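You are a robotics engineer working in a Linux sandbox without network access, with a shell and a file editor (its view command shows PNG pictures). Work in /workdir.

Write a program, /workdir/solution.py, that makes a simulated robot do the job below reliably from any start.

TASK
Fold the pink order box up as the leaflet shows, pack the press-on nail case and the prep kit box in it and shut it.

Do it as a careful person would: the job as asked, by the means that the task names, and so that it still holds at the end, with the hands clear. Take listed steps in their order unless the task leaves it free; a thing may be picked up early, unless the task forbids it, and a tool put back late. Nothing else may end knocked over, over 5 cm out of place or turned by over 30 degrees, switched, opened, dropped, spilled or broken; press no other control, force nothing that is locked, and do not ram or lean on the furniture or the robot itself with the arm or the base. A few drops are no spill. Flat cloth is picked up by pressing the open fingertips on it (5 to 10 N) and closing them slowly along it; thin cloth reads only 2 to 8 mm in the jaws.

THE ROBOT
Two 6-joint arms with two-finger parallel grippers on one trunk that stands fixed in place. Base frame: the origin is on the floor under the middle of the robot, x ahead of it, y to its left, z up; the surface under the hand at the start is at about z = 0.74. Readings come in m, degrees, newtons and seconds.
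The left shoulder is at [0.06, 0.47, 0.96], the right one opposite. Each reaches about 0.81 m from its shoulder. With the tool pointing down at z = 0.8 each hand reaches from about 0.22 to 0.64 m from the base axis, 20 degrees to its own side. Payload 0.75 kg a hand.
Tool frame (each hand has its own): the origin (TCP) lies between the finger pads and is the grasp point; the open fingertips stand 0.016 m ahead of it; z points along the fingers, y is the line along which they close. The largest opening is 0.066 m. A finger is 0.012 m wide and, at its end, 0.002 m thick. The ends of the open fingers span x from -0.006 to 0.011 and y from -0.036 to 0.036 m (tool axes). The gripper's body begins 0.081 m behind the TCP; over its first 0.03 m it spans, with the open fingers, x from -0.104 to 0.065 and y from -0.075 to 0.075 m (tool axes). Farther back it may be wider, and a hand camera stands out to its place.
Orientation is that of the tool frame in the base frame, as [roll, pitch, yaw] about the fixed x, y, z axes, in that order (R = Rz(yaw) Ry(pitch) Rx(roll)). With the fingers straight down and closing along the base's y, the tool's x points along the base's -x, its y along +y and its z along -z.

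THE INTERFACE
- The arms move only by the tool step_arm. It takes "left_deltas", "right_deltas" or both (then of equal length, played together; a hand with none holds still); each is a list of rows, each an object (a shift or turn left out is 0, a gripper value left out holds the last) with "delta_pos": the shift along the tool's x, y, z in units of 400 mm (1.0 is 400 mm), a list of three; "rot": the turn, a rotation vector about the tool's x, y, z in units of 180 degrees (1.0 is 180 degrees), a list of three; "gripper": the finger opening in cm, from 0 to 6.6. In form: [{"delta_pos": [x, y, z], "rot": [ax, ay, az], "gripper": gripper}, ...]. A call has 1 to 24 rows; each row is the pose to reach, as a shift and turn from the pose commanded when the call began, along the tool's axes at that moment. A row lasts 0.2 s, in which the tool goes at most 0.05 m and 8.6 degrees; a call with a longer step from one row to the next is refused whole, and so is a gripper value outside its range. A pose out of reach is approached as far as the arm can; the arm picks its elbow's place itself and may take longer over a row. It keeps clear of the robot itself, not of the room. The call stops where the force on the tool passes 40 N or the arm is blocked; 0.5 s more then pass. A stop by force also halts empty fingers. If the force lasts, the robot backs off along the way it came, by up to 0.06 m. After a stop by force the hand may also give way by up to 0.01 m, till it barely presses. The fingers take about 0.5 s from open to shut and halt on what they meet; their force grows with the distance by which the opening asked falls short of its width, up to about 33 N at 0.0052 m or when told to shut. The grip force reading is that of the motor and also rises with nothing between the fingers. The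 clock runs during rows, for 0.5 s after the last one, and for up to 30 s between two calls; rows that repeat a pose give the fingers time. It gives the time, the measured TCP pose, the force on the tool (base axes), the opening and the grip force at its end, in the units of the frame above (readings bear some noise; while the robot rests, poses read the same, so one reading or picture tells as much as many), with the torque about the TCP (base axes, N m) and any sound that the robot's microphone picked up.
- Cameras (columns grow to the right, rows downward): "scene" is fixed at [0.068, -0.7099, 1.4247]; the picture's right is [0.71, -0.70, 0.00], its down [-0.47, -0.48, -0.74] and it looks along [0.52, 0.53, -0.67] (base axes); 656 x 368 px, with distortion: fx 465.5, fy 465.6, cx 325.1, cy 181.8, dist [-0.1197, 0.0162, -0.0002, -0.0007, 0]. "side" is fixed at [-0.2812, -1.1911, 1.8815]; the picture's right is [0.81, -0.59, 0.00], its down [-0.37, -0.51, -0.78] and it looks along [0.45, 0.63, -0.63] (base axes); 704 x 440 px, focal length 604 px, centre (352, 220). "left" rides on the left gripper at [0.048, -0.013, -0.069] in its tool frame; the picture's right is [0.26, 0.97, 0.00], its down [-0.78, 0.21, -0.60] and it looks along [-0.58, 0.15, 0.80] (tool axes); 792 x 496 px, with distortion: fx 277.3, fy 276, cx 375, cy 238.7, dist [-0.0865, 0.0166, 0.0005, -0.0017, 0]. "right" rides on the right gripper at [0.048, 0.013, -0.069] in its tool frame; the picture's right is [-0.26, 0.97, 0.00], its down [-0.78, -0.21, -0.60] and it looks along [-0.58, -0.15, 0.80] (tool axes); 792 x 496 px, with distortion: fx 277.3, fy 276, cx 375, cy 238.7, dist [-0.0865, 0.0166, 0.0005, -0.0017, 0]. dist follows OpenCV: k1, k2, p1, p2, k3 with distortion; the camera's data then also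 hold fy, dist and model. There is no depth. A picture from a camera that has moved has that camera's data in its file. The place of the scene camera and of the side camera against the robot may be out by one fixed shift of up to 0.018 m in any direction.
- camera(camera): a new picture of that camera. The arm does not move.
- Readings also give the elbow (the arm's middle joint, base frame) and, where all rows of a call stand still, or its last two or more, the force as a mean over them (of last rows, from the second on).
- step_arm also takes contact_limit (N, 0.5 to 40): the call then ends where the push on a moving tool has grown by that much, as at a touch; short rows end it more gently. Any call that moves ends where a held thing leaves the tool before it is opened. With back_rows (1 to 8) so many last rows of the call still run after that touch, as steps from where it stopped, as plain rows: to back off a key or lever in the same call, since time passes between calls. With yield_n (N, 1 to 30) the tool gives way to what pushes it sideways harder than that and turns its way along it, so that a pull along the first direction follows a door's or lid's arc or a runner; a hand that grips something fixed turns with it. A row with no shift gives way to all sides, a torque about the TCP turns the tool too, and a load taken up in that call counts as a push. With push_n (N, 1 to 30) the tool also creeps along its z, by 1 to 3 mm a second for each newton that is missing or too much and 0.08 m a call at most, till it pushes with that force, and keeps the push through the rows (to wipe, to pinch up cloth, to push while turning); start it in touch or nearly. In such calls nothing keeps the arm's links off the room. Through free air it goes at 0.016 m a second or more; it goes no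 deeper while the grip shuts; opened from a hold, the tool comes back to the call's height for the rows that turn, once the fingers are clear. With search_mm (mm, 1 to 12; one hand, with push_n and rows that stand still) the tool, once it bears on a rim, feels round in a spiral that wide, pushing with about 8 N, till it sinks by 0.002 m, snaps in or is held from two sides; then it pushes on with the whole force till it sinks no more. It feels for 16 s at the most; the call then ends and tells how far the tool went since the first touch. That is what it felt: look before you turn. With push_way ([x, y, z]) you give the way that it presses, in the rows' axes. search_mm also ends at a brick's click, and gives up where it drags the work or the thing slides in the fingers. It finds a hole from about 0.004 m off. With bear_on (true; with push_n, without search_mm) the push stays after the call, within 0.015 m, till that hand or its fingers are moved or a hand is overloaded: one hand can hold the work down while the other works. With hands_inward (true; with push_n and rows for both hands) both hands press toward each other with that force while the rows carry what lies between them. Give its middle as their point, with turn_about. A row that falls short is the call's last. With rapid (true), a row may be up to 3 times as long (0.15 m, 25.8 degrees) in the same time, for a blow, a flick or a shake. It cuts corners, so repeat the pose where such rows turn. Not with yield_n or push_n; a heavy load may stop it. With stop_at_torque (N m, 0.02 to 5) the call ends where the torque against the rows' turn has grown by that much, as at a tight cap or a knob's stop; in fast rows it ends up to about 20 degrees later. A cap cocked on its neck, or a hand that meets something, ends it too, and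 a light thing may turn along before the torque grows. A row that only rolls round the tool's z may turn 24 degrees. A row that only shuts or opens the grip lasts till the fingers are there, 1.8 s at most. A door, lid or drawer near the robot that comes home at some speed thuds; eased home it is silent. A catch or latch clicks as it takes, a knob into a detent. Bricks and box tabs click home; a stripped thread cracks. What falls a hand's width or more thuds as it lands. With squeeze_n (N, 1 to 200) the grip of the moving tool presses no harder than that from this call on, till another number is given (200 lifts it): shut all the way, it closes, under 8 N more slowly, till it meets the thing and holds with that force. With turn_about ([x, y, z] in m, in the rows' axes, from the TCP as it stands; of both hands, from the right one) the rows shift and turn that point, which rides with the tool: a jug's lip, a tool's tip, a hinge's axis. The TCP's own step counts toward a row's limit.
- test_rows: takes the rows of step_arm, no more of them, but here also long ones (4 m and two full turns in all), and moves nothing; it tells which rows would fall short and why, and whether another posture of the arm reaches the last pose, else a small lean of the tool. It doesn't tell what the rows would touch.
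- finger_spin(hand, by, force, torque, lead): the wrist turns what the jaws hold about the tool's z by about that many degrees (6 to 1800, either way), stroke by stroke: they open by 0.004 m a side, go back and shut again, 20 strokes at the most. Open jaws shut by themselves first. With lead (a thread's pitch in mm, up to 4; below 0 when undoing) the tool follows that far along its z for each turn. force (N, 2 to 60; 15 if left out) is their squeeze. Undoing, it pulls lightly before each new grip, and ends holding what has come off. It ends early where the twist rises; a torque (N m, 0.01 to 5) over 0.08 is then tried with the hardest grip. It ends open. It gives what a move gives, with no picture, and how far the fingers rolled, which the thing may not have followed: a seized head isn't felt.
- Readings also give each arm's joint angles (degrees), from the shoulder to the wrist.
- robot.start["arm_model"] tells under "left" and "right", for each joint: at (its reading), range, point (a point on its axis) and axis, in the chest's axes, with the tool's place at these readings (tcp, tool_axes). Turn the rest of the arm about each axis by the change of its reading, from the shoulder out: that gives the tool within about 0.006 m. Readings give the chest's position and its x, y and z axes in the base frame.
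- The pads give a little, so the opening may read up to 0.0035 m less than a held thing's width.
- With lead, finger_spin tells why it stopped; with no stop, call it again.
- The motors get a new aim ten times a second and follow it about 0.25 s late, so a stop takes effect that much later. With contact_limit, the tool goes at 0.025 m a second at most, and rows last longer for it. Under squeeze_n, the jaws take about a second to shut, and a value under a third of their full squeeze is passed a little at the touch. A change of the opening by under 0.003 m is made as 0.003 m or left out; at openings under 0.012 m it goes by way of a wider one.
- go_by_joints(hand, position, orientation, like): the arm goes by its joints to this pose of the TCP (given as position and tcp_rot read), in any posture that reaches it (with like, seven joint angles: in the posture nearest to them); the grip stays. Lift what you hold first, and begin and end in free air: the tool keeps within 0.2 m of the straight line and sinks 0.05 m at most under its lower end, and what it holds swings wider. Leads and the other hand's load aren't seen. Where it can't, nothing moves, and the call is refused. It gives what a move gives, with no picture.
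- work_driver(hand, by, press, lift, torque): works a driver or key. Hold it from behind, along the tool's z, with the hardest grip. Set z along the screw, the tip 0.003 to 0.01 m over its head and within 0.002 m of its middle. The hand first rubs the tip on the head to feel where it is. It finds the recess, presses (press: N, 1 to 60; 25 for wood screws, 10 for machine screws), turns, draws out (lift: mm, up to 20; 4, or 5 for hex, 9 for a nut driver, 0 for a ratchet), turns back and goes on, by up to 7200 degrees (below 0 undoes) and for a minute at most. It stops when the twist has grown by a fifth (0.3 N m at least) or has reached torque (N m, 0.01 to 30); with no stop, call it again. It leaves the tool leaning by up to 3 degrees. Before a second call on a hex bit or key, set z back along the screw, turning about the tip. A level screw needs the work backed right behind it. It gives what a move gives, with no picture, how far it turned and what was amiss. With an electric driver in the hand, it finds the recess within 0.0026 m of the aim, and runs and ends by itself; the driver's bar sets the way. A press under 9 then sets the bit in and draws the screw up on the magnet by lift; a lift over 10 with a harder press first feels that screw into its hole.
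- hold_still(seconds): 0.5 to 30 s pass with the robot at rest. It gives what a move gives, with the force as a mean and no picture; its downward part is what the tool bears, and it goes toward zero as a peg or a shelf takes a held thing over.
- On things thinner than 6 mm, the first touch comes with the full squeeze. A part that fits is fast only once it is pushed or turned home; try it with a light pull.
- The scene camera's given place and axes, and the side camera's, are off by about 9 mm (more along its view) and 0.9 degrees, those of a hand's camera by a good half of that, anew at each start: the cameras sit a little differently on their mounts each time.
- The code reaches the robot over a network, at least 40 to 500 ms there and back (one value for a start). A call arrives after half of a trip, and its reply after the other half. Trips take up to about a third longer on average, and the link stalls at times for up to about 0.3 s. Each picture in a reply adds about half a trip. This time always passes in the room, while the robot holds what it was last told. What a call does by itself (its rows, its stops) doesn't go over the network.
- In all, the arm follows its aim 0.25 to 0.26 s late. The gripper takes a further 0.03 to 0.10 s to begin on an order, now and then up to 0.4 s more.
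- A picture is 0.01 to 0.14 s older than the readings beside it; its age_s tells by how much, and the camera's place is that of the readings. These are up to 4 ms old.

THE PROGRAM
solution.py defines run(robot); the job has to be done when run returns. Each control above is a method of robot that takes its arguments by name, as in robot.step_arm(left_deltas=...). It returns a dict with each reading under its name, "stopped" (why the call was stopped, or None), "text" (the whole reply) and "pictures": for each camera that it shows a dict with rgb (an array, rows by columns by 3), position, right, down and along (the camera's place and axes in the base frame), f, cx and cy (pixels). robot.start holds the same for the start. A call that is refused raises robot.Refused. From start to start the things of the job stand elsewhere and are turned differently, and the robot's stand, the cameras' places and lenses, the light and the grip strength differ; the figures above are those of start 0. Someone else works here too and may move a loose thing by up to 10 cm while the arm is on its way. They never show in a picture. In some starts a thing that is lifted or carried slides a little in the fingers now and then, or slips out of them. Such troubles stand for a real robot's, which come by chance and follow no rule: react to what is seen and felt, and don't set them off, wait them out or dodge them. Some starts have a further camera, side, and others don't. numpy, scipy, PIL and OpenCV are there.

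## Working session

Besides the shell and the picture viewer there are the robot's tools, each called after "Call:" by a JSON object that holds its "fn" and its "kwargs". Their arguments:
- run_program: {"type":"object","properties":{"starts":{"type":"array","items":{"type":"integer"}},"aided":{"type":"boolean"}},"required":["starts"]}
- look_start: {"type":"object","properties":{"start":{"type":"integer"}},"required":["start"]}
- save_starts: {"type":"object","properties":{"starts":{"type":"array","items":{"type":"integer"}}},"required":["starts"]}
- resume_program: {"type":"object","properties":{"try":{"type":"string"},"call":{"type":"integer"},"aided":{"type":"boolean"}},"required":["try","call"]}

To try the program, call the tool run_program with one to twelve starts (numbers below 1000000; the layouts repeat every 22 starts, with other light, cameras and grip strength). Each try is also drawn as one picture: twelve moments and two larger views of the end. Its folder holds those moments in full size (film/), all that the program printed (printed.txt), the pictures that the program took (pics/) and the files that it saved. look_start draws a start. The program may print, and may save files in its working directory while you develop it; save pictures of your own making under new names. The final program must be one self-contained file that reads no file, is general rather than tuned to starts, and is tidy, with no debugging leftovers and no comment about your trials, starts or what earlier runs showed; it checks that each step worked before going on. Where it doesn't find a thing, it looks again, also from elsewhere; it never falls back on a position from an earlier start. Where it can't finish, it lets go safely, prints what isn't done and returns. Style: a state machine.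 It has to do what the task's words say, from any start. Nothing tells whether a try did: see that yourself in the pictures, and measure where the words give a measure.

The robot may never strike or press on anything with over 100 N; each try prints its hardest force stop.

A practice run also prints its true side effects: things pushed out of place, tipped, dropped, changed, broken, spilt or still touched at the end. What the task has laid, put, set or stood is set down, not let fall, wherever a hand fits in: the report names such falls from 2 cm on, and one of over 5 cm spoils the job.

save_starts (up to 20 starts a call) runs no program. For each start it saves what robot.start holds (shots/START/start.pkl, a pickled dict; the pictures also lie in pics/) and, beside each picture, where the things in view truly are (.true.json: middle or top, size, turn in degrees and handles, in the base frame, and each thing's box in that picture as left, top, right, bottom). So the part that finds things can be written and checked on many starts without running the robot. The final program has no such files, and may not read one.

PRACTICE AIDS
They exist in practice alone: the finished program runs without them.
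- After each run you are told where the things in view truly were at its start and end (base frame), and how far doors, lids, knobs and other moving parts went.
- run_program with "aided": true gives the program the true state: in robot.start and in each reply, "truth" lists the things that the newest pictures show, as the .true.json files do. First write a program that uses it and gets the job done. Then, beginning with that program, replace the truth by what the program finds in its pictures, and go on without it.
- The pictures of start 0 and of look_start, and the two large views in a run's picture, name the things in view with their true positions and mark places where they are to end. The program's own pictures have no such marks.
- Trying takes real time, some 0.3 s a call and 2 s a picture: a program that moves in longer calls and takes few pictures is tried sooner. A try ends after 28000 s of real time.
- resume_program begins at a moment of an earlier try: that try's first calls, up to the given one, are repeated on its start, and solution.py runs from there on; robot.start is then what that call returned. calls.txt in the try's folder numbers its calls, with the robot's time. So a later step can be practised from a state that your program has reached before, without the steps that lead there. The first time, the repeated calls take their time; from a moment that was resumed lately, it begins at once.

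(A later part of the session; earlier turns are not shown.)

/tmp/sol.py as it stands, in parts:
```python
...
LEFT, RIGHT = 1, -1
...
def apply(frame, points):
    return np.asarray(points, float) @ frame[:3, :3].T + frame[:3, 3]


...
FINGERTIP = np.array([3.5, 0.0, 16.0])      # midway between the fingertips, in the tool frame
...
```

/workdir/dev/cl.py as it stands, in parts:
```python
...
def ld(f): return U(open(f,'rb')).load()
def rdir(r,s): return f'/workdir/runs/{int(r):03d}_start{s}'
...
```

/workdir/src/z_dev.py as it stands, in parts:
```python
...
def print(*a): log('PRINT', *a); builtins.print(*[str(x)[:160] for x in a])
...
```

Call:
{"fn": "run_program", "kwargs": {"starts": [0,7,3,12,19], "aided": true}}

```text
start 0: the program ran to its end; ended at 402 s after 168 calls; force stops 1, the hardest at 45 N; side effects: order board was pushed out of place; picture: runs/055_start0/film.png
truly, at the start (base frame, m): pink order box middle [0.44, -0.261, 0.741], turned -95.0 degrees; press-on nail case middle [0.387, 0.04, 0.754], turned -87.0 degrees; pink order box inside top [0.441, -0.261, 0.743], turned -95.0 degrees; prep kit box middle [0.461, 0.04, 0.754], turned -95.0 degrees; order board middle [0.425, 0.04, 0.743], turned -90.0 degrees; pink order box left front ear middle [0.357, -0.138, 0.741], turned to -0.0 degrees (shut 90.0, open 0.0); pink order box wall top middle [0.313, -0.25, 0.741], turned to -0.0 degrees (shut 90.0, open 0.0); pink order box front wall middle [0.345, -0.253, 0.741], turned to -0.0 degrees (shut 90.0, open 0.0); pink order box inner wall middle [0.282, -0.247, 0.741], turned to -0.0 degrees (shut 90.0, open 0.0); pink order box left side middle [0.45, -0.146, 0.741], turned to -0.0 degrees (shut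 90.0, open 0.0); pink order box right front ear middle [0.338, -0.367, 0.741], turned to -0.0 degrees (shut 90.0, open 0.0); pink order box right side middle [0.43, -0.376, 0.741], turned to -0.0 degrees (shut 90.0, open 0.0); pink order box left back ear middle [0.542, -0.154, 0.741], turned to 0.0 degrees (shut 90.0, open 0.0); pink order box back wall middle [0.535, -0.269, 0.741], turned to -0.0 degrees (shut 90.0, open 0.0); pink order box right back ear middle [0.522, -0.383, 0.741], turned to 0.0 degrees (shut 90.0, open 0.0); pink order box lid middle [0.624, -0.277, 0.741], turned to -0.0 degrees (shut 90.0, open 0.0)
truly, at the end (base frame, m): pink order box middle [0.323, 0.004, 0.742], turned -92.0 degrees; press-on nail case middle [0.385, 0.281, 0.754], turned -87.0 degrees; pink order box inside top [0.325, 0.004, 0.743], turned -92.0 degrees; prep kit box middle [0.459, 0.28, 0.754], turned -95.0 degrees; pink order box right side middle [0.319, -0.111, 0.742], turned to 0.2 degrees (shut 90.0, open 0.0); pink order box right back ear middle [0.412, -0.114, 0.742], turned to 0.0 degrees (shut 90.0, open 0.0); pink order box right front ear middle [0.227, -0.108, 0.742], turned to 0.0 degrees (shut 90.0, open 0.0); pink order box right lid wing middle [0.508, -0.106, 0.742], turned to 0.0 degrees (shut 90.0, open 0.0); pink order box back wall middle [0.419, 0.001, 0.742], turned to -0.0 degrees (shut 90.0, open 0.0); order board middle [0.423, 0.281, 0.743], turned -90.0 degrees; pink order box front wall middle [0.228, 0.007, 0.742], turned to 0.0 degrees (shut 90.0, open 0.0); pink order box left front ear middle [0.235, 0.122, 0.742], turned to 0.0 degrees (shut 90.0, open 0.0); pink order box left side middle [0.327, 0.119, 0.742], turned to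 0.0 degrees (shut 90.0, open 0.0); pink order box lid middle [0.509, -0.002, 0.742], turned to -0.0 degrees (shut 90.0, open 0.0); pink order box wall top middle [0.196, 0.008, 0.742], turned to -0.0 degrees (shut 90.0, open 0.0); pink order box left back ear middle [0.42, 0.116, 0.742], turned to 0.0 degrees (shut 90.0, open 0.0)
truly, parts that move: pink order box left front ear turns from 90 (shut) to 0 (open) degrees: -0 at the start, -0 to -0 on the way, 0 at the end; pink order box wall top turns from 90 (shut) to 0 (open) degrees: -0 at the start, -0 to -0 on the way, -0 at the end; pink order box front wall turns from 90 (shut) to 0 (open) degrees: -0 at the start, -0 to 0.1 on the way, 0 at the end; pink order box inner wall turns from 90 (shut) to 0 (open) degrees: -0 at the start, -0 to -0 on the way, -0 at the end; pink order box left side turns from 90 (shut) to 0 (open) degrees: -0 at the start, -0 to 7.8 on the way, 0 at the end; pink order box right front ear turns from 90 (shut) to 0 (open) degrees: -0 at the start, -0 to -0 on the way, 0 at the end; pink order box right side turns from 90 (shut) to 0 (open) degrees: -0 at the start, -0 to 9.3 on the way, 0.2 at the end; pink order box left back ear turns from 90 (shut) to 0 (open) degrees: 0 at the start, 0 to 0 on the way, 0 at the end

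start 7: the program ran to its end; ended at 432 s after 168 calls; force stops 1, the hardest at 41 N; side effects: order board was pushed out of place; picture: runs/055_start7/film.png
truly, at the start (base frame, m): pink order box middle [0.401, -0.261, 0.741], turned -86.0 degrees; press-on nail case middle [0.337, 0.04, 0.754], turned -87.0 degrees; pink order box inside top [0.403, -0.261, 0.743], turned -86.0 degrees; prep kit box middle [0.411, 0.04, 0.754], turned -95.0 degrees; order board middle [0.375, 0.04, 0.743], turned -90.0 degrees; pink order box right side middle [0.409, -0.376, 0.741], turned to -0.0 degrees (shut 90.0, open 0.0); pink order box right back ear middle [0.501, -0.37, 0.741], turned to 0.0 degrees (shut 90.0, open 0.0); pink order box left side middle [0.394, -0.146, 0.741], turned to -0.0 degrees (shut 90.0, open 0.0); pink order box left front ear middle [0.302, -0.152, 0.741], turned to -0.0 degrees (shut 90.0, open 0.0); pink order box right front ear middle [0.316, -0.382, 0.741], turned to -0.0 degrees (shut 90.0, open 0.0); pink order box back wall middle [0.497, -0.255, 0.741], turned to -0.0 degrees (shut 90.0, open 0.0); pink order box right lid wing middle [0.596, -0.352, 0.741], turned to 0.0 degrees (shut 90.0, open 0.0); pink order box left back ear middle [0.487, -0.14, 0.741], turned to 0.0 degrees (shut 90.0, open 0.0); pink order box front wall middle [0.306, -0.267, 0.741], turned to -0.0 degrees (shut 90.0, open 0.0); pink order box lid middle [0.586, -0.249, 0.741], turned to -0.0 degrees (shut 90.0, open 0.0); pink order box wall top middle [0.275, -0.269, 0.741], turned to -0.0 degrees (shut 90.0, open 0.0)
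truly, at the end (base frame, m): pink order box middle [0.323, -0.003, 0.742], turned -91.0 degrees; press-on nail case middle [0.338, 0.284, 0.754], turned -88.0 degrees; pink order box inside top [0.325, -0.003, 0.743], turned -91.0 degrees; prep kit box middle [0.412, 0.283, 0.754], turned -96.0 degrees; pink order box right side middle [0.321, -0.118, 0.742], turned to 0.4 degrees (shut 90.0, open 0.0); pink order box right back ear middle [0.414, -0.12, 0.742], turned to 0.0 degrees (shut 90.0, open 0.0); pink order box right front ear middle [0.229, -0.117, 0.742], turned to 0.0 degrees (shut 90.0, open 0.0); order board middle [0.376, 0.283, 0.743], turned -91.0 degrees; pink order box right lid wing middle [0.51, -0.109, 0.742], turned to 0.0 degrees (shut 90.0, open 0.0); pink order box back wall middle [0.419, -0.005, 0.742], turned to 0.0 degrees (shut 90.0, open 0.0); pink order box front wall middle [0.228, -0.002, 0.742], turned to 0.0 degrees (shut 90.0, open 0.0); pink order box left side middle [0.325, 0.112, 0.742], turned to 0.2 degrees (shut 90.0, open 0.0); pink order box left front ear middle [0.233, 0.113, 0.742], turned to 0.0 degrees (shut 90.0, open 0.0); pink order box lid middle [0.509, -0.006, 0.741], turned to -0.0 degrees (shut 90.0, open 0.0); pink order box wall top middle [0.196, -0.001, 0.742], turned to -0.0 degrees (shut 90.0, open 0.0); pink order box inner wall middle [0.165, 0.0, 0.742], turned to -0.0 degrees (shut 90.0, open 0.0)
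truly, parts that move: pink order box right side turns from 90 (shut) to 0 (open) degrees: -0 at the start, -0 to 7.6 on the way, 0.4 at the end; pink order box right back ear turns from 90 (shut) to 0 (open) degrees: 0 at the start, 0 to 0 on the way, 0 at the end; pink order box left side turns from 90 (shut) to 0 (open) degrees: -0 at the start, -0 to 9.2 on the way, 0.2 at the end; pink order box left front ear turns from 90 (shut) to 0 (open) degrees: -0 at the start, -0 to -0 on the way, 0 at the end; pink order box right front ear turns from 90 (shut) to 0 (open) degrees: -0 at the start, -0 to -0 on the way, 0 at the end; pink order box back wall turns from 90 (shut) to 0 (open) degrees: -0 at the start, -0 to -0 on the way, 0 at the end; pink order box right lid wing turns from 90 (shut) to 0 (open) degrees: 0 at the start, 0 to 0 on the way, 0 at the end; pink order box left back ear turns from 90 (shut) to 0 (open) degrees: 0 at the start, 0 to 0 on the way, 0 at the end

start 3: the program ran to its end; ended at 238 s after 105 calls; force stops 7, the hardest at 55 N; side effects: order board was pushed out of place; order box is still touched; picture: runs/055_start3/film.png
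truly, at the start (base frame, m): pink order box middle [0.338, -0.107, 0.741], turned -92.0 degrees; press-on nail case middle [0.287, 0.19, 0.754], turned -87.0 degrees; pink order box inside top [0.34, -0.107, 0.743], turned -92.0 degrees; prep kit box middle [0.361, 0.19, 0.754], turned -95.0 degrees; pink order box right back ear middle [0.427, -0.225, 0.741], turned to 0.0 degrees (shut 90.0, open 0.0); pink order box right side middle [0.335, -0.222, 0.741], turned to -0.0 degrees (shut 90.0, open 0.0); pink order box back wall middle [0.434, -0.11, 0.741], turned to -0.0 degrees (shut 90.0, open 0.0); order board middle [0.325, 0.19, 0.743], turned -90.0 degrees; pink order box right lid wing middle [0.523, -0.216, 0.741], turned to 0.0 degrees (shut 90.0, open 0.0); pink order box lid middle [0.524, -0.113, 0.741], turned to -0.0 degrees (shut 90.0, open 0.0); pink order box right front ear middle [0.242, -0.219, 0.741], turned to -0.0 degrees (shut 90.0, open 0.0); pink order box front wall middle [0.243, -0.104, 0.741], turned to -0.0 degrees (shut 90.0, open 0.0); pink order box left side middle [0.342, 0.008, 0.741], turned to -0.0 degrees (shut 90.0, open 0.0); pink order box left back ear middle [0.434, 0.005, 0.741], turned to 0.0 degrees (shut 90.0, open 0.0); pink order box wall top middle [0.211, -0.103, 0.741], turned to -0.0 degrees (shut 90.0, open 0.0); pink order box left front ear middle [0.249, 0.011, 0.741], turned to -0.0 degrees (shut 90.0, open 0.0)
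truly, at the end (base frame, m): pink order box middle [0.38, -0.06, 0.741], turned -92.0 degrees; press-on nail case middle [0.257, 0.291, 0.754], turned -88.0 degrees; pink order box inside top [0.382, -0.06, 0.743], turned -92.0 degrees; prep kit box middle [0.341, 0.275, 0.754], turned -108.0 degrees; pink order box right side middle [0.376, -0.175, 0.742], turned to 0.1 degrees (shut 90.0, open 0.0); pink order box right back ear middle [0.469, -0.178, 0.742], turned to 0.0 degrees (shut 90.0, open 0.0); pink order box back wall middle [0.476, -0.063, 0.742], turned to 0.0 degrees (shut 90.0, open 0.0); pink order box right front ear middle [0.284, -0.172, 0.742], turned to 0.0 degrees (shut 90.0, open 0.0); pink order box front wall middle [0.285, -0.057, 0.742], turned to 0.1 degrees (shut 90.0, open 0.0); pink order box wall top middle [0.253, -0.056, 0.742], turned to -0.0 degrees (shut 90.0, open 0.0); pink order box left side middle [0.384, 0.055, 0.742], turned to 0.1 degrees (shut 90.0, open 0.0); pink order box inner wall middle [0.222, -0.055, 0.742], turned to -0.0 degrees (shut 90.0, open 0.0); pink order box right lid wing middle [0.565, -0.169, 0.742], turned to 0.0 degrees (shut 90.0, open 0.0); pink order box lid middle [0.565, -0.066, 0.742], turned to -0.0 degrees (shut 90.0, open 0.0); pink order box left back ear middle [0.477, 0.052, 0.742], turned to 0.0 degrees (shut 90.0, open 0.0); pink order box left front ear middle [0.292, 0.058, 0.742], turned to 0.0 degrees (shut 90.0, open 0.0)
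truly, parts that move: pink order box right back ear turns from 90 (shut) to 0 (open) degrees: 0 at the start, 0 to 0 on the way, 0 at the end; pink order box right side turns from 90 (shut) to 0 (open) degrees: -0 at the start, -0 to 0.1 on the way, 0.1 at the end; pink order box back wall turns from 90 (shut) to 0 (open) degrees: -0 at the start, -0 to 0.1 on the way, 0 at the end; pink order box right lid wing turns from 90 (shut) to 0 (open) degrees: 0 at the start, 0 to 0 on the way, 0 at the end; pink order box lid turns from 90 (shut) to 0 (open) degrees: -0 at the start, -0.1 to -0 on the way, -0 at the end; pink order box right front ear turns from 90 (shut) to 0 (open) degrees: -0 at the start, -0 to -0 on the way, 0 at the end; pink order box front wall turns from 90 (shut) to 0 (open) degrees: -0 at the start, -0 to 0.1 on the way, 0.1 at the end; pink order box left side turns from 90 (shut) to 0 (open) degrees: -0 at the start, -0 to 0.1 on the way, 0.1 at the end
Setback while trying to slide the blank between the arms: stopped in row 8 (right hand): the force on the tool passed its limit at 43 N (the readings are from a
Setback while trying to slide the blank between the arms: stopped in row 8 (right hand): the force on the tool passed its limit at 51 N (the readings are from a
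Setback while trying to slide the blank between the arms: stopped in row 8 (right hand): the force on the tool passed its limit at 52 N (the readings are from a
Setback while trying to slide the blank between the arms: stopped in row 7 (right hand): the force on the tool passed its limit at 53 N (the readings are from a
Setback while trying to slide the blank between the arms: stopped in row 7 (right hand): the force on the tool passed its limit at 44 N (the readings are from a
Setback while trying to slide the blank between the arms: stopped in row 8 (right hand): the force on the tool passed its limit at 52 N (the readings are from a
Setback while trying to slide the blank between the arms: stopped in row 8 (right hand): the force on the tool passed its limit at 55 N (the readings are from a

start 12: the program ran to its end; ended at 367 s after 160 calls; force stops 1, the hardest at 42 N; side effects: order board was pushed out of place; picture: runs/055_start12/film.png
truly, at the start (base frame, m): pink order box middle [0.358, -0.155, 0.741], turned -87.0 degrees; press-on nail case middle [0.287, 0.14, 0.754], turned -87.0 degrees; pink order box inside top [0.36, -0.155, 0.743], turned -87.0 degrees; prep kit box middle [0.361, 0.14, 0.754], turned -95.0 degrees; pink order box right side middle [0.363, -0.27, 0.741], turned to -0.0 degrees (shut 90.0, open 0.0); pink order box back wall middle [0.453, -0.151, 0.741], turned to -0.0 degrees (shut 90.0, open 0.0); pink order box right back ear middle [0.456, -0.266, 0.741], turned to 0.0 degrees (shut 90.0, open 0.0); pink order box front wall middle [0.263, -0.159, 0.741], turned to -0.0 degrees (shut 90.0, open 0.0); pink order box right front ear middle [0.271, -0.274, 0.741], turned to -0.0 degrees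 (shut 90.0, open 0.0); pink order box wall top middle [0.231, -0.161, 0.741], turned to -0.0 degrees (shut 90.0, open 0.0); pink order box left side middle [0.353, -0.04, 0.741], turned to -0.0 degrees (shut 90.0, open 0.0); pink order box inner wall middle [0.2, -0.162, 0.741], turned to -0.0 degrees (shut 90.0, open 0.0); pink order box lid middle [0.543, -0.147, 0.741], turned to -0.0 degrees (shut 90.0, open 0.0); pink order box left back ear middle [0.446, -0.036, 0.741], turned to 0.0 degrees (shut 90.0, open 0.0); pink order box right lid wing middle [0.551, -0.249, 0.741], turned to 0.0 degrees (shut 90.0, open 0.0); order board middle [0.325, 0.14, 0.743], turned -90.0 degrees
truly, at the end (base frame, m): pink order box middle [0.325, 0.003, 0.742], turned -93.0 degrees; press-on nail case middle [0.285, 0.287, 0.754], turned -87.0 degrees; pink order box inside top [0.327, 0.003, 0.743], turned -93.0 degrees; prep kit box middle [0.359, 0.287, 0.754], turned -95.0 degrees; pink order box right side middle [0.319, -0.112, 0.742], turned to 1.1 degrees (shut 90.0, open 0.0); pink order box right back ear middle [0.411, -0.117, 0.742], turned to 0.0 degrees (shut 90.0, open 0.0); order board middle [0.323, 0.287, 0.743], turned -90.0 degrees; pink order box right front ear middle [0.226, -0.107, 0.742], turned to 0.0 degrees (shut 90.0, open 0.0); pink order box right lid wing middle [0.508, -0.11, 0.742], turned to 0.0 degrees (shut 90.0, open 0.0); pink order box back wall middle [0.42, -0.002, 0.742], turned to -0.0 degrees (shut 90.0, open 0.0); pink order box front wall middle [0.23, 0.008, 0.742], turned to 0.0 degrees (shut 90.0, open 0.0); pink order box left front ear middle [0.239, 0.123, 0.742], turned to 0.0 degrees (shut 90.0, open 0.0); pink order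 box left side middle [0.331, 0.118, 0.742], turned to 0.7 degrees (shut 90.0, open 0.0); pink order box lid middle [0.51, -0.007, 0.742], turned to -0.0 degrees (shut 90.0, open 0.0); pink order box wall top middle [0.198, 0.01, 0.742], turned to -0.0 degrees (shut 90.0, open 0.0); pink order box left back ear middle [0.424, 0.113, 0.742], turned to 0.0 degrees (shut 90.0, open 0.0)
truly, parts that move: pink order box right side turns from 90 (shut) to 0 (open) degrees: -0 at the start, -0 to 6.1 on the way, 1.1 at the end; pink order box back wall turns from 90 (shut) to 0 (open) degrees: -0 at the start, -0 to -0 on the way, -0 at the end; pink order box right back ear turns from 90 (shut) to 0 (open) degrees: 0 at the start, 0 to 0 on the way, 0 at the end; pink order box front wall turns from 90 (shut) to 0 (open) degrees: -0 at the start, -0 to -0 on the way, 0 at the end; pink order box right front ear turns from 90 (shut) to 0 (open) degrees: -0 at the start, -0 to -0 on the way, 0 at the end; pink order box wall top turns from 90 (shut) to 0 (open) degrees: -0 at the start, -0 to -0 on the way, -0 at the end; pink order box left side turns from 90 (shut) to 0 (open) degrees: -0 at the start, -0 to 8 on the way, 0.7 at the end; pink order box inner wall turns from 90 (shut) to 0 (open) degrees: -0 at the start, -0 to -0 on the way, -0 at the end

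start 19: the program ran to its end; ended at 405 s after 165 calls; force stops 0; side effects: order board was pushed out of place; picture: runs/055_start19/film.png
truly, at the start (base frame, m): pink order box middle [0.343, -0.155, 0.741], turned -86.0 degrees; press-on nail case middle [0.287, 0.14, 0.754], turned -87.0 degrees; pink order box inside top [0.344, -0.155, 0.743], turned -86.0 degrees; prep kit box middle [0.361, 0.14, 0.754], turned -95.0 degrees; pink order box back wall middle [0.438, -0.148, 0.741], turned to -0.0 degrees (shut 90.0, open 0.0); pink order box right side middle [0.351, -0.27, 0.741], turned to -0.0 degrees (shut 90.0, open 0.0); pink order box right back ear middle [0.443, -0.263, 0.741], turned to 0.0 degrees (shut 90.0, open 0.0); pink order box front wall middle [0.248, -0.162, 0.741], turned to -0.0 degrees (shut 90.0, open 0.0); pink order box right front ear middle [0.259, -0.276, 0.741], turned to -0.0 degrees (shut 90.0, open 0.0); pink order box left side middle [0.334, -0.04, 0.741], turned to -0.0 degrees (shut 90.0, open 0.0); pink order box wall top middle [0.216, -0.164, 0.741], turned to -0.0 degrees (shut 90.0, open 0.0); pink order box lid middle [0.527, -0.142, 0.741], turned to -0.0 degrees (shut 90.0, open 0.0); pink order box left back ear middle [0.427, -0.034, 0.741], turned to 0.0 degrees (shut 90.0, open 0.0); pink order box right lid wing middle [0.538, -0.244, 0.741], turned to 0.0 degrees (shut 90.0, open 0.0); pink order box inner wall middle [0.185, -0.166, 0.741], turned to -0.0 degrees (shut 90.0, open 0.0); pink order box left front ear middle [0.242, -0.047, 0.741], turned to -0.0 degrees (shut 90.0, open 0.0)
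truly, at the end (base frame, m): pink order box middle [0.325, -0.006, 0.742], turned -90.0 degrees; press-on nail case middle [0.286, 0.286, 0.754], turned -87.0 degrees; pink order box inside top [0.326, -0.006, 0.743], turned -90.0 degrees; prep kit box middle [0.36, 0.286, 0.754], turned -95.0 degrees; pink order box right side middle [0.324, -0.121, 0.742], turned to 0.3 degrees (shut 90.0, open 0.0); pink order box right back ear middle [0.417, -0.121, 0.742], turned to 0.0 degrees (shut 90.0, open 0.0); order board middle [0.324, 0.286, 0.743], turned -90.0 degrees; pink order box right front ear middle [0.232, -0.121, 0.742], turned to 0.0 degrees (shut 90.0, open 0.0); pink order box right lid wing middle [0.513, -0.109, 0.742], turned to 0.0 degrees (shut 90.0, open 0.0); pink order box back wall middle [0.42, -0.006, 0.742], turned to -0.0 degrees (shut 90.0, open 0.0); pink order box front wall middle [0.229, -0.006, 0.742], turned to 0.0 degrees (shut 90.0, open 0.0); pink order box left side middle [0.325, 0.109, 0.742], turned to 0.4 degrees (shut 90.0, open 0.0); pink order box left front ear middle [0.233, 0.109, 0.742], turned to 0.0 degrees (shut 90.0, open 0.0); pink order box lid middle [0.51, -0.006, 0.742], turned to -0.0 degrees (shut 90.0, open 0.0); pink order box wall top middle [0.198, -0.005, 0.742], turned to -0.0 degrees (shut 90.0, open 0.0); pink order box left back ear middle [0.418, 0.109, 0.742], turned to 0.0 degrees (shut 90.0, open 0.0)
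truly, parts that move: pink order box back wall turns from 90 (shut) to 0 (open) degrees: -0 at the start, -0 to -0 on the way, -0 at the end; pink order box right side turns from 90 (shut) to 0 (open) degrees: -0 at the start, -0 to 7 on the way, 0.3 at the end; pink order box right back ear turns from 90 (shut) to 0 (open) degrees: 0 at the start, 0 to 0 on the way, 0 at the end; pink order box front wall turns from 90 (shut) to 0 (open) degrees: -0 at the start, -0 to 0.1 on the way, 0 at the end; pink order box right front ear turns from 90 (shut) to 0 (open) degrees: -0 at the start, -0 to -0 on the way, 0 at the end; pink order box left side turns from 90 (shut) to 0 (open) degrees: -0 at the start, -0 to 6 on the way, 0.4 at the end; pink order box wall top turns from 90 (shut) to 0 (open) degrees: -0 at the start, -0 to -0 on the way, -0 at the end; pink order box lid turns from 90 (shut) to 0 (open) degrees: -0 at the start, -0 to -0 on the way, -0 at the end
```

```bash
cd /workdir/runs; for s in 0 7 3 12 19; do echo == $s; grep -E "EXP|OOR|PRINT|ODD|END|Error|STEP (FETCH|SIDES)" 055_start$s/log.txt | cut -d']' -f2- | cut -c1-170; done
```

```text
== 0
 STEP FETCH_BLANK 1 real 77
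 STEP FETCH_BLANK 2 real 134
 STEP FETCH_BLANK 3 real 164
 STEP SIDES 1 real 234
 EXP r t10 p15 v3 floor 1.0 d 1.8 z0 0.0 | d4.7 z0.6 a0.3 | d4.7 z7.3 a7.2 | d4.7 z7.4 a7.2 (322.0 5.0 -1.0)
 EXP r t10 p6 v3 floor 1.0 d 1.6 z0 0.0 | d-0.1 z0.1 a0.2 | d-0.0 z7.1 a6.6 | d0.1 z7.1 a6.6 (322.0 5.0 -1.0)
 EXP r t10 p12 v30 floor 0.9 d 1.7 z0 0.1 | d1.0 z0.4 a0.4 | d1.0 z7.5 a7.8 | d1.0 z7.8 a8.1 (322.0 5.0 -1.0)
 EXP r t0 p12 v30 floor 3.1 d 5.1 z0 0.7 | d14.9 z3.4 a-0.0 | d14.0 z10.2 a-0.0 | d14.1 z10.2 a0.0 (322.0 5.0 -1.0)
 EXP r t25 p12 v30 floor 1.8 d 1.4 z0 0.1 | d1.1 z0.6 a0.3 | d1.0 z9.2 a9.2 | d1.0 z9.3 a9.3 (323.0 6.0 -1.0)
 ODD  {'stopped': 'stopped in row 5 (right hand): the force on the tool passed its limit at 45 N (the readings are from after the stop); the commanded pose is now the mea
 EXP fail stopped in row 5 (right hand): the force on the tool passed its limit at 45 N (t
 EXP r t25 p5 v30 floor 1.8 d 0.7 z0 0.1 | d-0.5 z1.1 a0.3 | d-0.1 z8.5 a0.2 | d-0.1 z8.5 a0.2 (323.0 6.0 -1.0)
 EXP l t10 p15 v3 floor 1.5 d 1.1 z0 0.3 | d3.7 z1.0 a0.6 | d3.3 z5.0 a5.1 | d3.3 z5.1 a5.3 (323.0 3.0 -2.0)
 EXP l t10 p6 v3 floor 1.7 d 1.8 z0 0.0 | d0.1 z-0.0 a0.1 | d0.1 z6.2 a6.6 | d-0.0 z6.2 a6.6 (323.0 3.0 -2.0)
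 EXP l t10 p12 v30 floor 1.7 d 1.5 z0 0.0 | d1.0 z-0.0 a0.3 | d0.8 z5.7 a6.3 | d0.8 z5.9 a6.5 (323.0 3.0 -2.0)
 EXP l t0 p12 v30 floor 4.0 d 6.6 z0 0.3 | d17.0 z6.2 a-0.0 | d17.1 z12.1 a-0.0 | d17.2 z12.1 a0.0 (323.0 3.0 -2.0)
 EXP l t25 p12 v30 floor 2.4 d 1.6 z0 0.2 | d0.7 z0.3 a0.1 | d0.7 z5.0 a5.0 | d0.8 z5.9 a6.0 (323.0 3.0 -2.0)
 EXP l t35 p12 v30 floor 2.6 d 1.4 z0 0.1 | d0.5 z0.3 a0.1 | d0.6 z7.6 a7.7 | d0.7 z7.8 a7.8 (323.0 3.0 -2.0)
 EXP l t25 p5 v30 floor 2.4 d 1.6 z0 0.2 | d-0.0 z0.0 a0.0 | d0.1 z7.0 a7.0 | d0.2 z7.3 a7.3 (323.0 3.0 -2.0)
 ODD  {'left hand out of reach, approached as far as the arm can': 'row 4 (row 4: the arm is stretched; short by 0.007 m and 0.0 degrees)'}
 OOR [447.4 300.3 214.9] [603.6 297.7 216.1] None ['left hand out of reach, approached as far as the arm can: row 4 (row 4: the arm is stretched; short by 0.007 m and 0.0
 OOR [447.4 300.3 214.9] [284.1 300.  209.3] None []
 END (323.0 4.0 -2.0)  real 736
== 7
 STEP FETCH_BLANK 1 real 78
 STEP FETCH_BLANK 2 real 144
 STEP FETCH_BLANK 3 real 177
 STEP SIDES 1 real 247
 EXP r t10 p15 v3 floor 0.4 d -3.7 z0 0.1 | d6.1 z0.5 a-0.0 | d5.8 z6.6 a6.2 | d5.9 z6.6 a6.2 (322.0 -2.0 -1.0)
 EXP r t10 p6 v3 floor 0.4 d -1.9 z0 -0.1 | d2.0 z0.2 a0.4 | d3.1 z8.0 a1.2 | d3.1 z8.4 a1.2 (322.0 -2.0 -1.0)
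 EXP r t10 p12 v30 floor 0.3 d -1.8 z0 0.1 | d3.3 z0.3 a1.1 | d3.0 z6.9 a7.6 | d3.2 z7.0 a7.6 (322.0 -2.0 -1.0)
 EXP r t0 p12 v30 floor 3.3 d 1.1 z0 0.1 | d10.9 z0.5 a-0.0 | d11.6 z8.5 a-0.0 | d11.5 z8.5 a0.0 (322.0 -1.0 -1.0)
 EXP r t25 p12 v30 floor 1.0 d 0.4 z0 0.3 | d0.3 z0.6 a0.1 | d0.7 z6.9 a6.7 | d0.7 z6.9 a6.7 (322.0 -1.0 -1.0)
 ODD  {'stopped': 'stopped in row 5 (right hand): the force on the tool passed its limit at 41 N (the readings are from after the stop); the commanded pose is now the mea
 EXP fail stopped in row 5 (right hand): the force on the tool passed its limit at 41 N (t
 EXP r t25 p5 v30 floor 1.3 d -0.3 z0 0.2 | d-0.3 z0.2 a0.4 | d1.5 z8.3 a0.5 | d1.7 z8.5 a0.5 (323.0 -2.0 -1.0)
 EXP l t10 p15 v3 floor 2.4 d 2.1 z0 -0.1 | d2.2 z0.4 a0.1 | d2.2 z5.5 a5.5 | d2.3 z5.8 a5.8 (323.0 -3.0 -1.0)
 EXP l t10 p6 v3 floor 2.5 d 2.2 z0 -0.2 | d0.2 z-0.2 a0.0 | d0.3 z7.4 a7.4 | d0.2 z7.4 a7.4 (323.0 -3.0 -1.0)
 EXP l t10 p12 v30 floor 2.2 d 2.3 z0 0.1 | d0.9 z0.3 a0.3 | d1.3 z6.4 a6.4 | d1.3 z6.6 a6.5 (323.0 -3.0 -1.0)
 EXP l t0 p12 v30 floor 4.7 d 6.0 z0 0.1 | d14.4 z5.6 a-0.0 | d16.0 z13.0 a-0.0 | d16.0 z13.0 a0.0 (323.0 -4.0 -1.0)
 EXP l t25 p12 v30 floor 2.9 d 1.2 z0 0.0 | d0.5 z0.2 a0.0 | d0.5 z8.4 a8.5 | d0.5 z8.4 a8.5 (323.0 -4.0 -1.0)
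 EXP l t35 p12 v30 floor 2.9 d 0.7 z0 0.3 | d0.8 z1.0 a0.3 | d1.1 z9.6 a9.1 | d1.1 z9.6 a9.2 (323.0 -4.0 -1.0)
 EXP l t25 p5 v30 floor 2.9 d 1.5 z0 0.2 | d-0.1 z0.1 a0.0 | d0.0 z7.3 a7.3 | d0.0 z7.3 a7.4 (323.0 -4.0 -1.0)
 ODD  {'left hand out of reach, approached as far as the arm can': 'row 4 (row 4: the arm is stretched; short by 0.005 m and 0.0 degrees)'}
 OOR [447.  297.2 215.5] [601.5 295.5 210.7] None ['left hand out of reach, approached as far as the arm can: row 4 (row 4: the arm is stretched; short by 0.005 m and 0.0
 OOR [447.  297.2 215.5] [286.1 296.4 211.9] None []
 END (323.0 -3.0 -1.0)  real 778
== 3
 STEP FETCH_BLANK 1 real 248
 ODD fetch_blank1130/slide1103 {'stopped': 'stopped in row 8 (right hand): the force on the tool passed its limit at 43 N (the readings are from after the stop); the comm
 PRINT Setback while trying to slide the blank between the arms: stopped in row 8 (right hand): the force on the tool passed its limit at 43 N (the readings are from afte
 STEP FETCH_BLANK 2 real 266
 ODD fetch_blank1130/slide1103 {'stopped': 'stopped in row 8 (right hand): the force on the tool passed its limit at 51 N (the readings are from after the stop); the comm
 PRINT Setback while trying to slide the blank between the arms: stopped in row 8 (right hand): the force on the tool passed its limit at 51 N (the readings are from afte
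 STEP FETCH_BLANK 3 real 280
 ODD fetch_blank1130/slide1103 {'stopped': 'stopped in row 8 (right hand): the force on the tool passed its limit at 52 N (the readings are from after the stop); the comm
 PRINT Setback while trying to slide the blank between the arms: stopped in row 8 (right hand): the force on the tool passed its limit at 52 N (the readings are from afte
 STEP FETCH_BLANK 4 real 291
 ODD fetch_blank1130/slide1103 {'stopped': 'stopped in row 7 (right hand): the force on the tool passed its limit at 53 N (the readings are from after the stop); the comm
 PRINT Setback while trying to slide the blank between the arms: stopped in row 7 (right hand): the force on the tool passed its limit at 53 N (the readings are from afte
 STEP FETCH_BLANK 5 real 305
 ODD fetch_blank1130/slide1103 {'stopped': 'stopped in row 7 (right hand): the force on the tool passed its limit at 44 N (the readings are from after the stop); the comm
 PRINT Setback while trying to slide the blank between the arms: stopped in row 7 (right hand): the force on the tool passed its limit at 44 N (the readings are from afte
 STEP FETCH_BLANK 6 real 317
 ODD fetch_blank1130/slide1103 {'stopped': 'stopped in row 8 (right hand): the force on the tool passed its limit at 52 N (the readings are from after the stop); the comm
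 PRINT Setback while trying to slide the blank between the arms: stopped in row 8 (right hand): the force on the tool passed its limit at 52 N (the readings are from afte
 STEP FETCH_BLANK 7 real 329
 ODD fetch_blank1130/slide1103 {'stopped': 'stopped in row 8 (right hand): the force on the tool passed its limit at 55 N (the readings are from after the stop); the comm
 PRINT Setback while trying to slide the blank between the arms: stopped in row 8 (right hand): the force on the tool passed its limit at 55 N (the readings are from afte
 END (380.0 -60.0 -2.0)  real 338
== 12
 STEP FETCH_BLANK 1 real 70
 STEP FETCH_BLANK 2 real 120
 STEP SIDES 1 real 188
 EXP r t10 p15 v3 floor 0.8 d -0.0 z0 0.0 | d3.7 z0.5 a0.0 | d3.4 z5.9 a5.7 | d3.4 z5.9 a5.8 (323.0 6.0 -2.0)
 EXP r t10 p6 v3 floor 0.9 d 0.9 z0 0.0 | d0.2 z0.1 a0.3 | d0.0 z5.6 a6.1 | d-0.1 z5.6 a6.1 (323.0 6.0 -2.0)
 EXP r t10 p12 v30 floor 0.9 d 1.0 z0 -0.1 | d0.7 z0.1 a0.6 | d0.5 z4.4 a4.8 | d0.4 z4.4 a4.9 (323.0 6.0 -2.0)
 EXP r t0 p12 v30 floor 3.1 d 5.5 z0 0.3 | d14.0 z2.3 a-0.0 | d14.2 z8.7 a-0.0 | d14.2 z8.7 a0.0 (323.0 6.0 -2.0)
 EXP r t25 p12 v30 floor 1.7 d 1.0 z0 0.2 | d0.5 z0.4 a0.0 | d0.3 z4.0 a3.8 | d0.3 z4.1 a3.9 (323.0 6.0 -2.0)
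 ODD  {'stopped': 'stopped in row 5 (right hand): the force on the tool passed its limit at 42 N (the readings are from after the stop); the commanded pose is now the mea
 EXP fail stopped in row 5 (right hand): the force on the tool passed its limit at 42 N (t
 EXP r t25 p5 v30 floor 1.7 d 0.4 z0 0.2 | d-0.1 z0.3 a0.3 | d0.4 z5.7 a1.3 | d0.4 z5.7 a1.3 (323.0 5.0 -2.0)
 EXP l t10 p15 v3 floor 2.1 d 0.9 z0 0.2 | d3.2 z0.5 a0.2 | d3.3 z6.5 a6.3 | d3.2 z6.5 a6.3 (324.0 3.0 -3.0)
 EXP l t10 p6 v3 floor 2.1 d 1.4 z0 -0.1 | d0.2 z-0.0 a0.1 | d-0.4 z5.6 a5.5 | d-0.4 z5.6 a5.5 (324.0 3.0 -3.0)
 EXP l t10 p12 v30 floor 1.9 d 1.3 z0 0.2 | d1.1 z0.5 a0.6 | d1.0 z4.0 a4.1 | d1.0 z4.4 a4.5 (324.0 3.0 -3.0)
 EXP l t0 p12 v30 floor 4.6 d 6.6 z0 0.1 | d17.0 z5.0 a-0.0 | d17.9 z12.9 a-0.0 | d17.8 z13.0 a0.0 (324.0 3.0 -3.0)
 EXP l t25 p12 v30 floor 2.5 d 1.2 z0 0.1 | d0.4 z0.5 a0.1 | d0.3 z6.8 a6.9 | d0.2 z6.8 a6.9 (325.0 3.0 -3.0)
 EXP l t35 p12 v30 floor 2.7 d 1.1 z0 0.1 | d1.1 z0.7 a0.1 | d1.5 z7.9 a7.6 | d1.6 z8.2 a8.0 (325.0 2.0 -3.0)
 EXP l t25 p5 v30 floor 2.3 d 0.9 z0 0.3 | d-0.2 z0.4 a0.0 | d-0.2 z4.9 a4.7 | d-0.2 z5.0 a4.7 (325.0 2.0 -3.0)
 ODD  {'left hand out of reach, approached as far as the arm can': 'row 4 (row 4: the arm is stretched; short by 0.004 m and 0.0 degrees)'}
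 OOR [456.8 292.1 212.4] [613.9 293.2 208.5] None ['left hand out of reach, approached as far as the arm can: row 4 (row 4: the arm is stretched; short by 0.004 m and 0.0
 OOR [456.8 292.1 212.4] [296.6 292.8 212. ] None []
 END (325.0 3.0 -3.0)  real 659
== 19
 STEP FETCH_BLANK 1 real 72
 STEP FETCH_BLANK 2 real 119
 STEP FETCH_BLANK 3 real 151
 STEP SIDES 1 real 224
 EXP r t10 p15 v3 floor 0.7 d 1.5 z0 -0.0 | d2.7 z0.5 a0.4 | d3.0 z5.9 a5.9 | d3.1 z6.1 a6.1 (322.0 -4.0 0.0)
 EXP r t10 p6 v3 floor 0.8 d 0.5 z0 -0.0 | d0.2 z0.0 a0.2 | d3.6 z9.0 a1.0 | d3.6 z9.0 a1.0 (322.0 -4.0 0.0)
 EXP r t10 p12 v30 floor 0.8 d 0.9 z0 0.0 | d1.0 z-0.0 a0.9 | d0.5 z4.4 a5.5 | d0.5 z4.4 a5.6 (322.0 -4.0 0.0)
 EXP r t0 p12 v30 floor 3.1 d 4.4 z0 -0.1 | d15.1 z4.2 a-0.0 | d14.9 z11.8 a0.0 | d14.8 z11.8 a0.0 (322.0 -4.0 0.0)
 EXP r t25 p12 v30 floor 1.5 d 0.7 z0 -0.0 | d0.9 z0.2 a0.0 | d1.1 z6.9 a6.8 | d1.2 z7.1 a7.0 (322.0 -3.0 0.0)
 EXP r t35 p12 v30 floor 1.7 d -0.0 z0 0.1 | d0.7 z0.5 a0.1 | d8.6 z12.1 a0.7 | d8.6 z12.1 a0.7 (322.0 -3.0 0.0)
 EXP r t25 p5 v30 floor 1.2 d 0.1 z0 0.3 | d0.2 z0.4 a0.6 | d0.5 z6.1 a6.6 | d0.5 z6.2 a6.6 (322.0 -3.0 0.0)
 EXP l t10 p15 v3 floor 1.2 d 1.3 z0 0.3 | d4.4 z1.2 a0.8 | d4.5 z4.3 a4.2 | d4.6 z5.4 a4.8 (324.0 -6.0 0.0)
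 EXP l t10 p6 v3 floor 1.3 d 1.8 z0 0.1 | d0.3 z0.1 a0.2 | d0.3 z5.7 a6.0 | d0.2 z5.7 a6.0 (324.0 -6.0 0.0)
 EXP l t10 p12 v30 floor 1.5 d 1.7 z0 -0.1 | d1.4 z0.0 a0.5 | d0.7 z4.4 a5.2 | d0.7 z5.0 a5.8 (324.0 -6.0 0.0)
 EXP l t0 p12 v30 floor 3.6 d 6.2 z0 0.4 | d15.9 z3.6 a-0.0 | d16.7 z10.0 a0.0 | d16.7 z10.0 a0.0 (324.0 -6.0 0.0)
 EXP l t25 p12 v30 floor 1.9 d 1.7 z0 -0.0 | d1.0 z0.5 a0.2 | d1.0 z4.1 a3.7 | d1.1 z4.4 a4.0 (324.0 -6.0 0.0)
 EXP l t35 p12 v30 floor 1.9 d 1.5 z0 0.3 | d0.9 z0.8 a0.2 | d1.0 z5.6 a5.1 | d1.1 z5.6 a5.2 (324.0 -7.0 0.0)
 EXP l t25 p5 v30 floor 1.8 d 1.3 z0 0.2 | d-0.1 z0.3 a0.3 | d1.2 z8.1 a0.4 | d1.4 z8.1 a0.4 (325.0 -7.0 0.0)
 ODD  {'left hand out of reach, approached as far as the arm can': 'row 4 (row 4: the arm is stretched; short by 0.007 m and 0.0 degrees)'}
 OOR [452.6 293.8 213.5] [605.2 292.6 214.1] None ['left hand out of reach, approached as far as the arm can: row 4 (row 4: the arm is stretched; short by 0.007 m and 0.0
 OOR [452.6 293.8 213.5] [289.8 292.8 207.8] None []
 END (325.0 -6.0 0.0)  real 730
```

```bash
cd /workdir; head -32 runs/055_start3/log.txt | grep -v STEP | cut -c1-130; cd dev; python3 - <<'E'
from cl import *
C=ld(rdir(55,3)+'/calls.pkl')
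for c in C:
    if 'slide' in ''.join(c['where']) and 50<c['n']<72:
        h=RIGHT; print(c['n'],c['where'][1:3],c['box'][0][:2,3],apply(c['hand'][h],FINGERTIP),apply(c['goal'][h],FINGERTIP),c['rep']['right_contact_force'],np.array(c['rep']['right_joint angles']).round())
E
```

```text
[0 0] FIND nail case (287.4 179.7 3.0) true (287.0 190.0 3.0)
[0 0] FIND prep kit box (358.4 193.4 -5.0) true (361.0 190.0 -5.0)
[3 10] SIGHT left ok lay 0 (328.2 -112.7 -2.9) true (338.0 -107.0 -2.0) mount [ 55.6 -11.2 -77.6] 0.9s
[4 10] SIGHT right ok lay 0 (369.4 -107.1 2.6) true (338.0 -107.0 -2.0) mount [ 49.3  13.1 -68.8] 1.0s
[7 21] SIGHT left ok lay 0 (369.5 -105.9 2.1) true (338.0 -107.0 -2.0) mount [ 55.6 -11.2 -77.5] 1.0s
[8 21] SIGHT right ok lay 0 (360.4 -115.7 1.1) true (338.0 -107.0 -2.0) mount [ 46.4   8.1 -73. ] 1.3s
[11 33] FIND board (352.7 190.8 -87.0) true (331.5 180.2 3.1)
[11 33]   override
[17 48] FIND board (358.4 234.4 -179.0) true (326.1 224.0 2.1)
[17 48]   override
[19 51] FIND board None true (326.1 224.0 2.1)
[19 51]   override
[25 66] FIND board (351.1 250.0 -91.0) true (322.5 234.8 0.1)
[25 66]   override
[27 69] FIND board (347.5 247.3 -91.0) true (322.5 234.8 0.1)
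[27 69]   override
[33 83] FIND board (347.9 258.2 -93.0) true (319.1 241.6 -2.9)
[33 83]   override
[35 86] FIND board (345.1 254.8 87.0) true (319.1 241.6 -2.9)
[35 86]   override
[41 100] FIND board (346.5 265.5 -93.0) true (318.7 249.6 -2.9)
[41 100]   override
[43 104] FIND board (344.7 262.8 -93.0) true (318.7 249.6 -2.9)
[43 104]   override
[49 117] FIND board (343.8 274.9 -96.0) true (315.2 258.4 -4.9)
52 ['slide_board1108', 'slide1101'] [ 338. -107.] [ 340.2 -301.   153.5] [ 338.7 -302.1  151.9] [-4.8, 0.1, 0.9] [  9.   2.   0. 131.  50.  54. -26.]
53 ['slide_board1108', 'slide1103'] [ 338. -107.] [ 340.2 -301.   153.5] [ 338.7 -302.1  151.9] [-4.9, -1.6, 0.7] [  9.   2.   0. 131.  50.  54. -26.]
54 ['slide_board1108', 'slide1104'] [ 338. -107.] [ 340.2 -301.   153.5] [ 338.7 -302.1  151.9] [-5.0, -0.9, 0.5] [  9.   2.   0. 131.  50.  54. -26.]
60 ['slide_board1108', 'slide1101'] [ 338. -107.] [ 340.2 -301.   153.5] [ 338.7 -302.1  151.9] [-4.6, -1.0, 0.9] [  9.   2.   0. 131.  50.  54. -26.]
61 ['slide_board1108', 'slide1103'] [ 338. -107.] [ 340.2 -301.   153.5] [ 338.7 -302.1  151.9] [-5.7, -0.6, 1.0] [  9.   2.   0. 131.  50.  54. -26.]
62 ['slide_board1108', 'slide1104'] [ 338. -107.] [ 340.2 -301.   153.5] [ 338.7 -302.1  151.9] [-4.5, -1.7, 1.7] [  9.   2.   0. 131.  50.  54. -26.]
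68 ['slide_board1108', 'slide1101'] [ 338. -107.] [ 340.3 -301.   153.5] [ 338.7 -302.1  151.9] [-4.7, -0.6, 1.2] [  9.   2.   0. 131.  50.  54. -26.]
69 ['slide_board1108', 'slide1103'] [ 338. -107.] [ 340.3 -301.   153.5] [ 338.7 -302.1  151.9] [-4.4, -2.0, 0.6] [  9.   2.   0. 131.  50.  54. -26.]
70 ['slide_board1108', 'slide1104'] [ 338. -107.] [ 340.3 -301.   153.5] [ 338.7 -302.1  151.9] [-4.4, -1.0, 1.4] [  9.   2.   0. 131.  50.  54. -26.]
```

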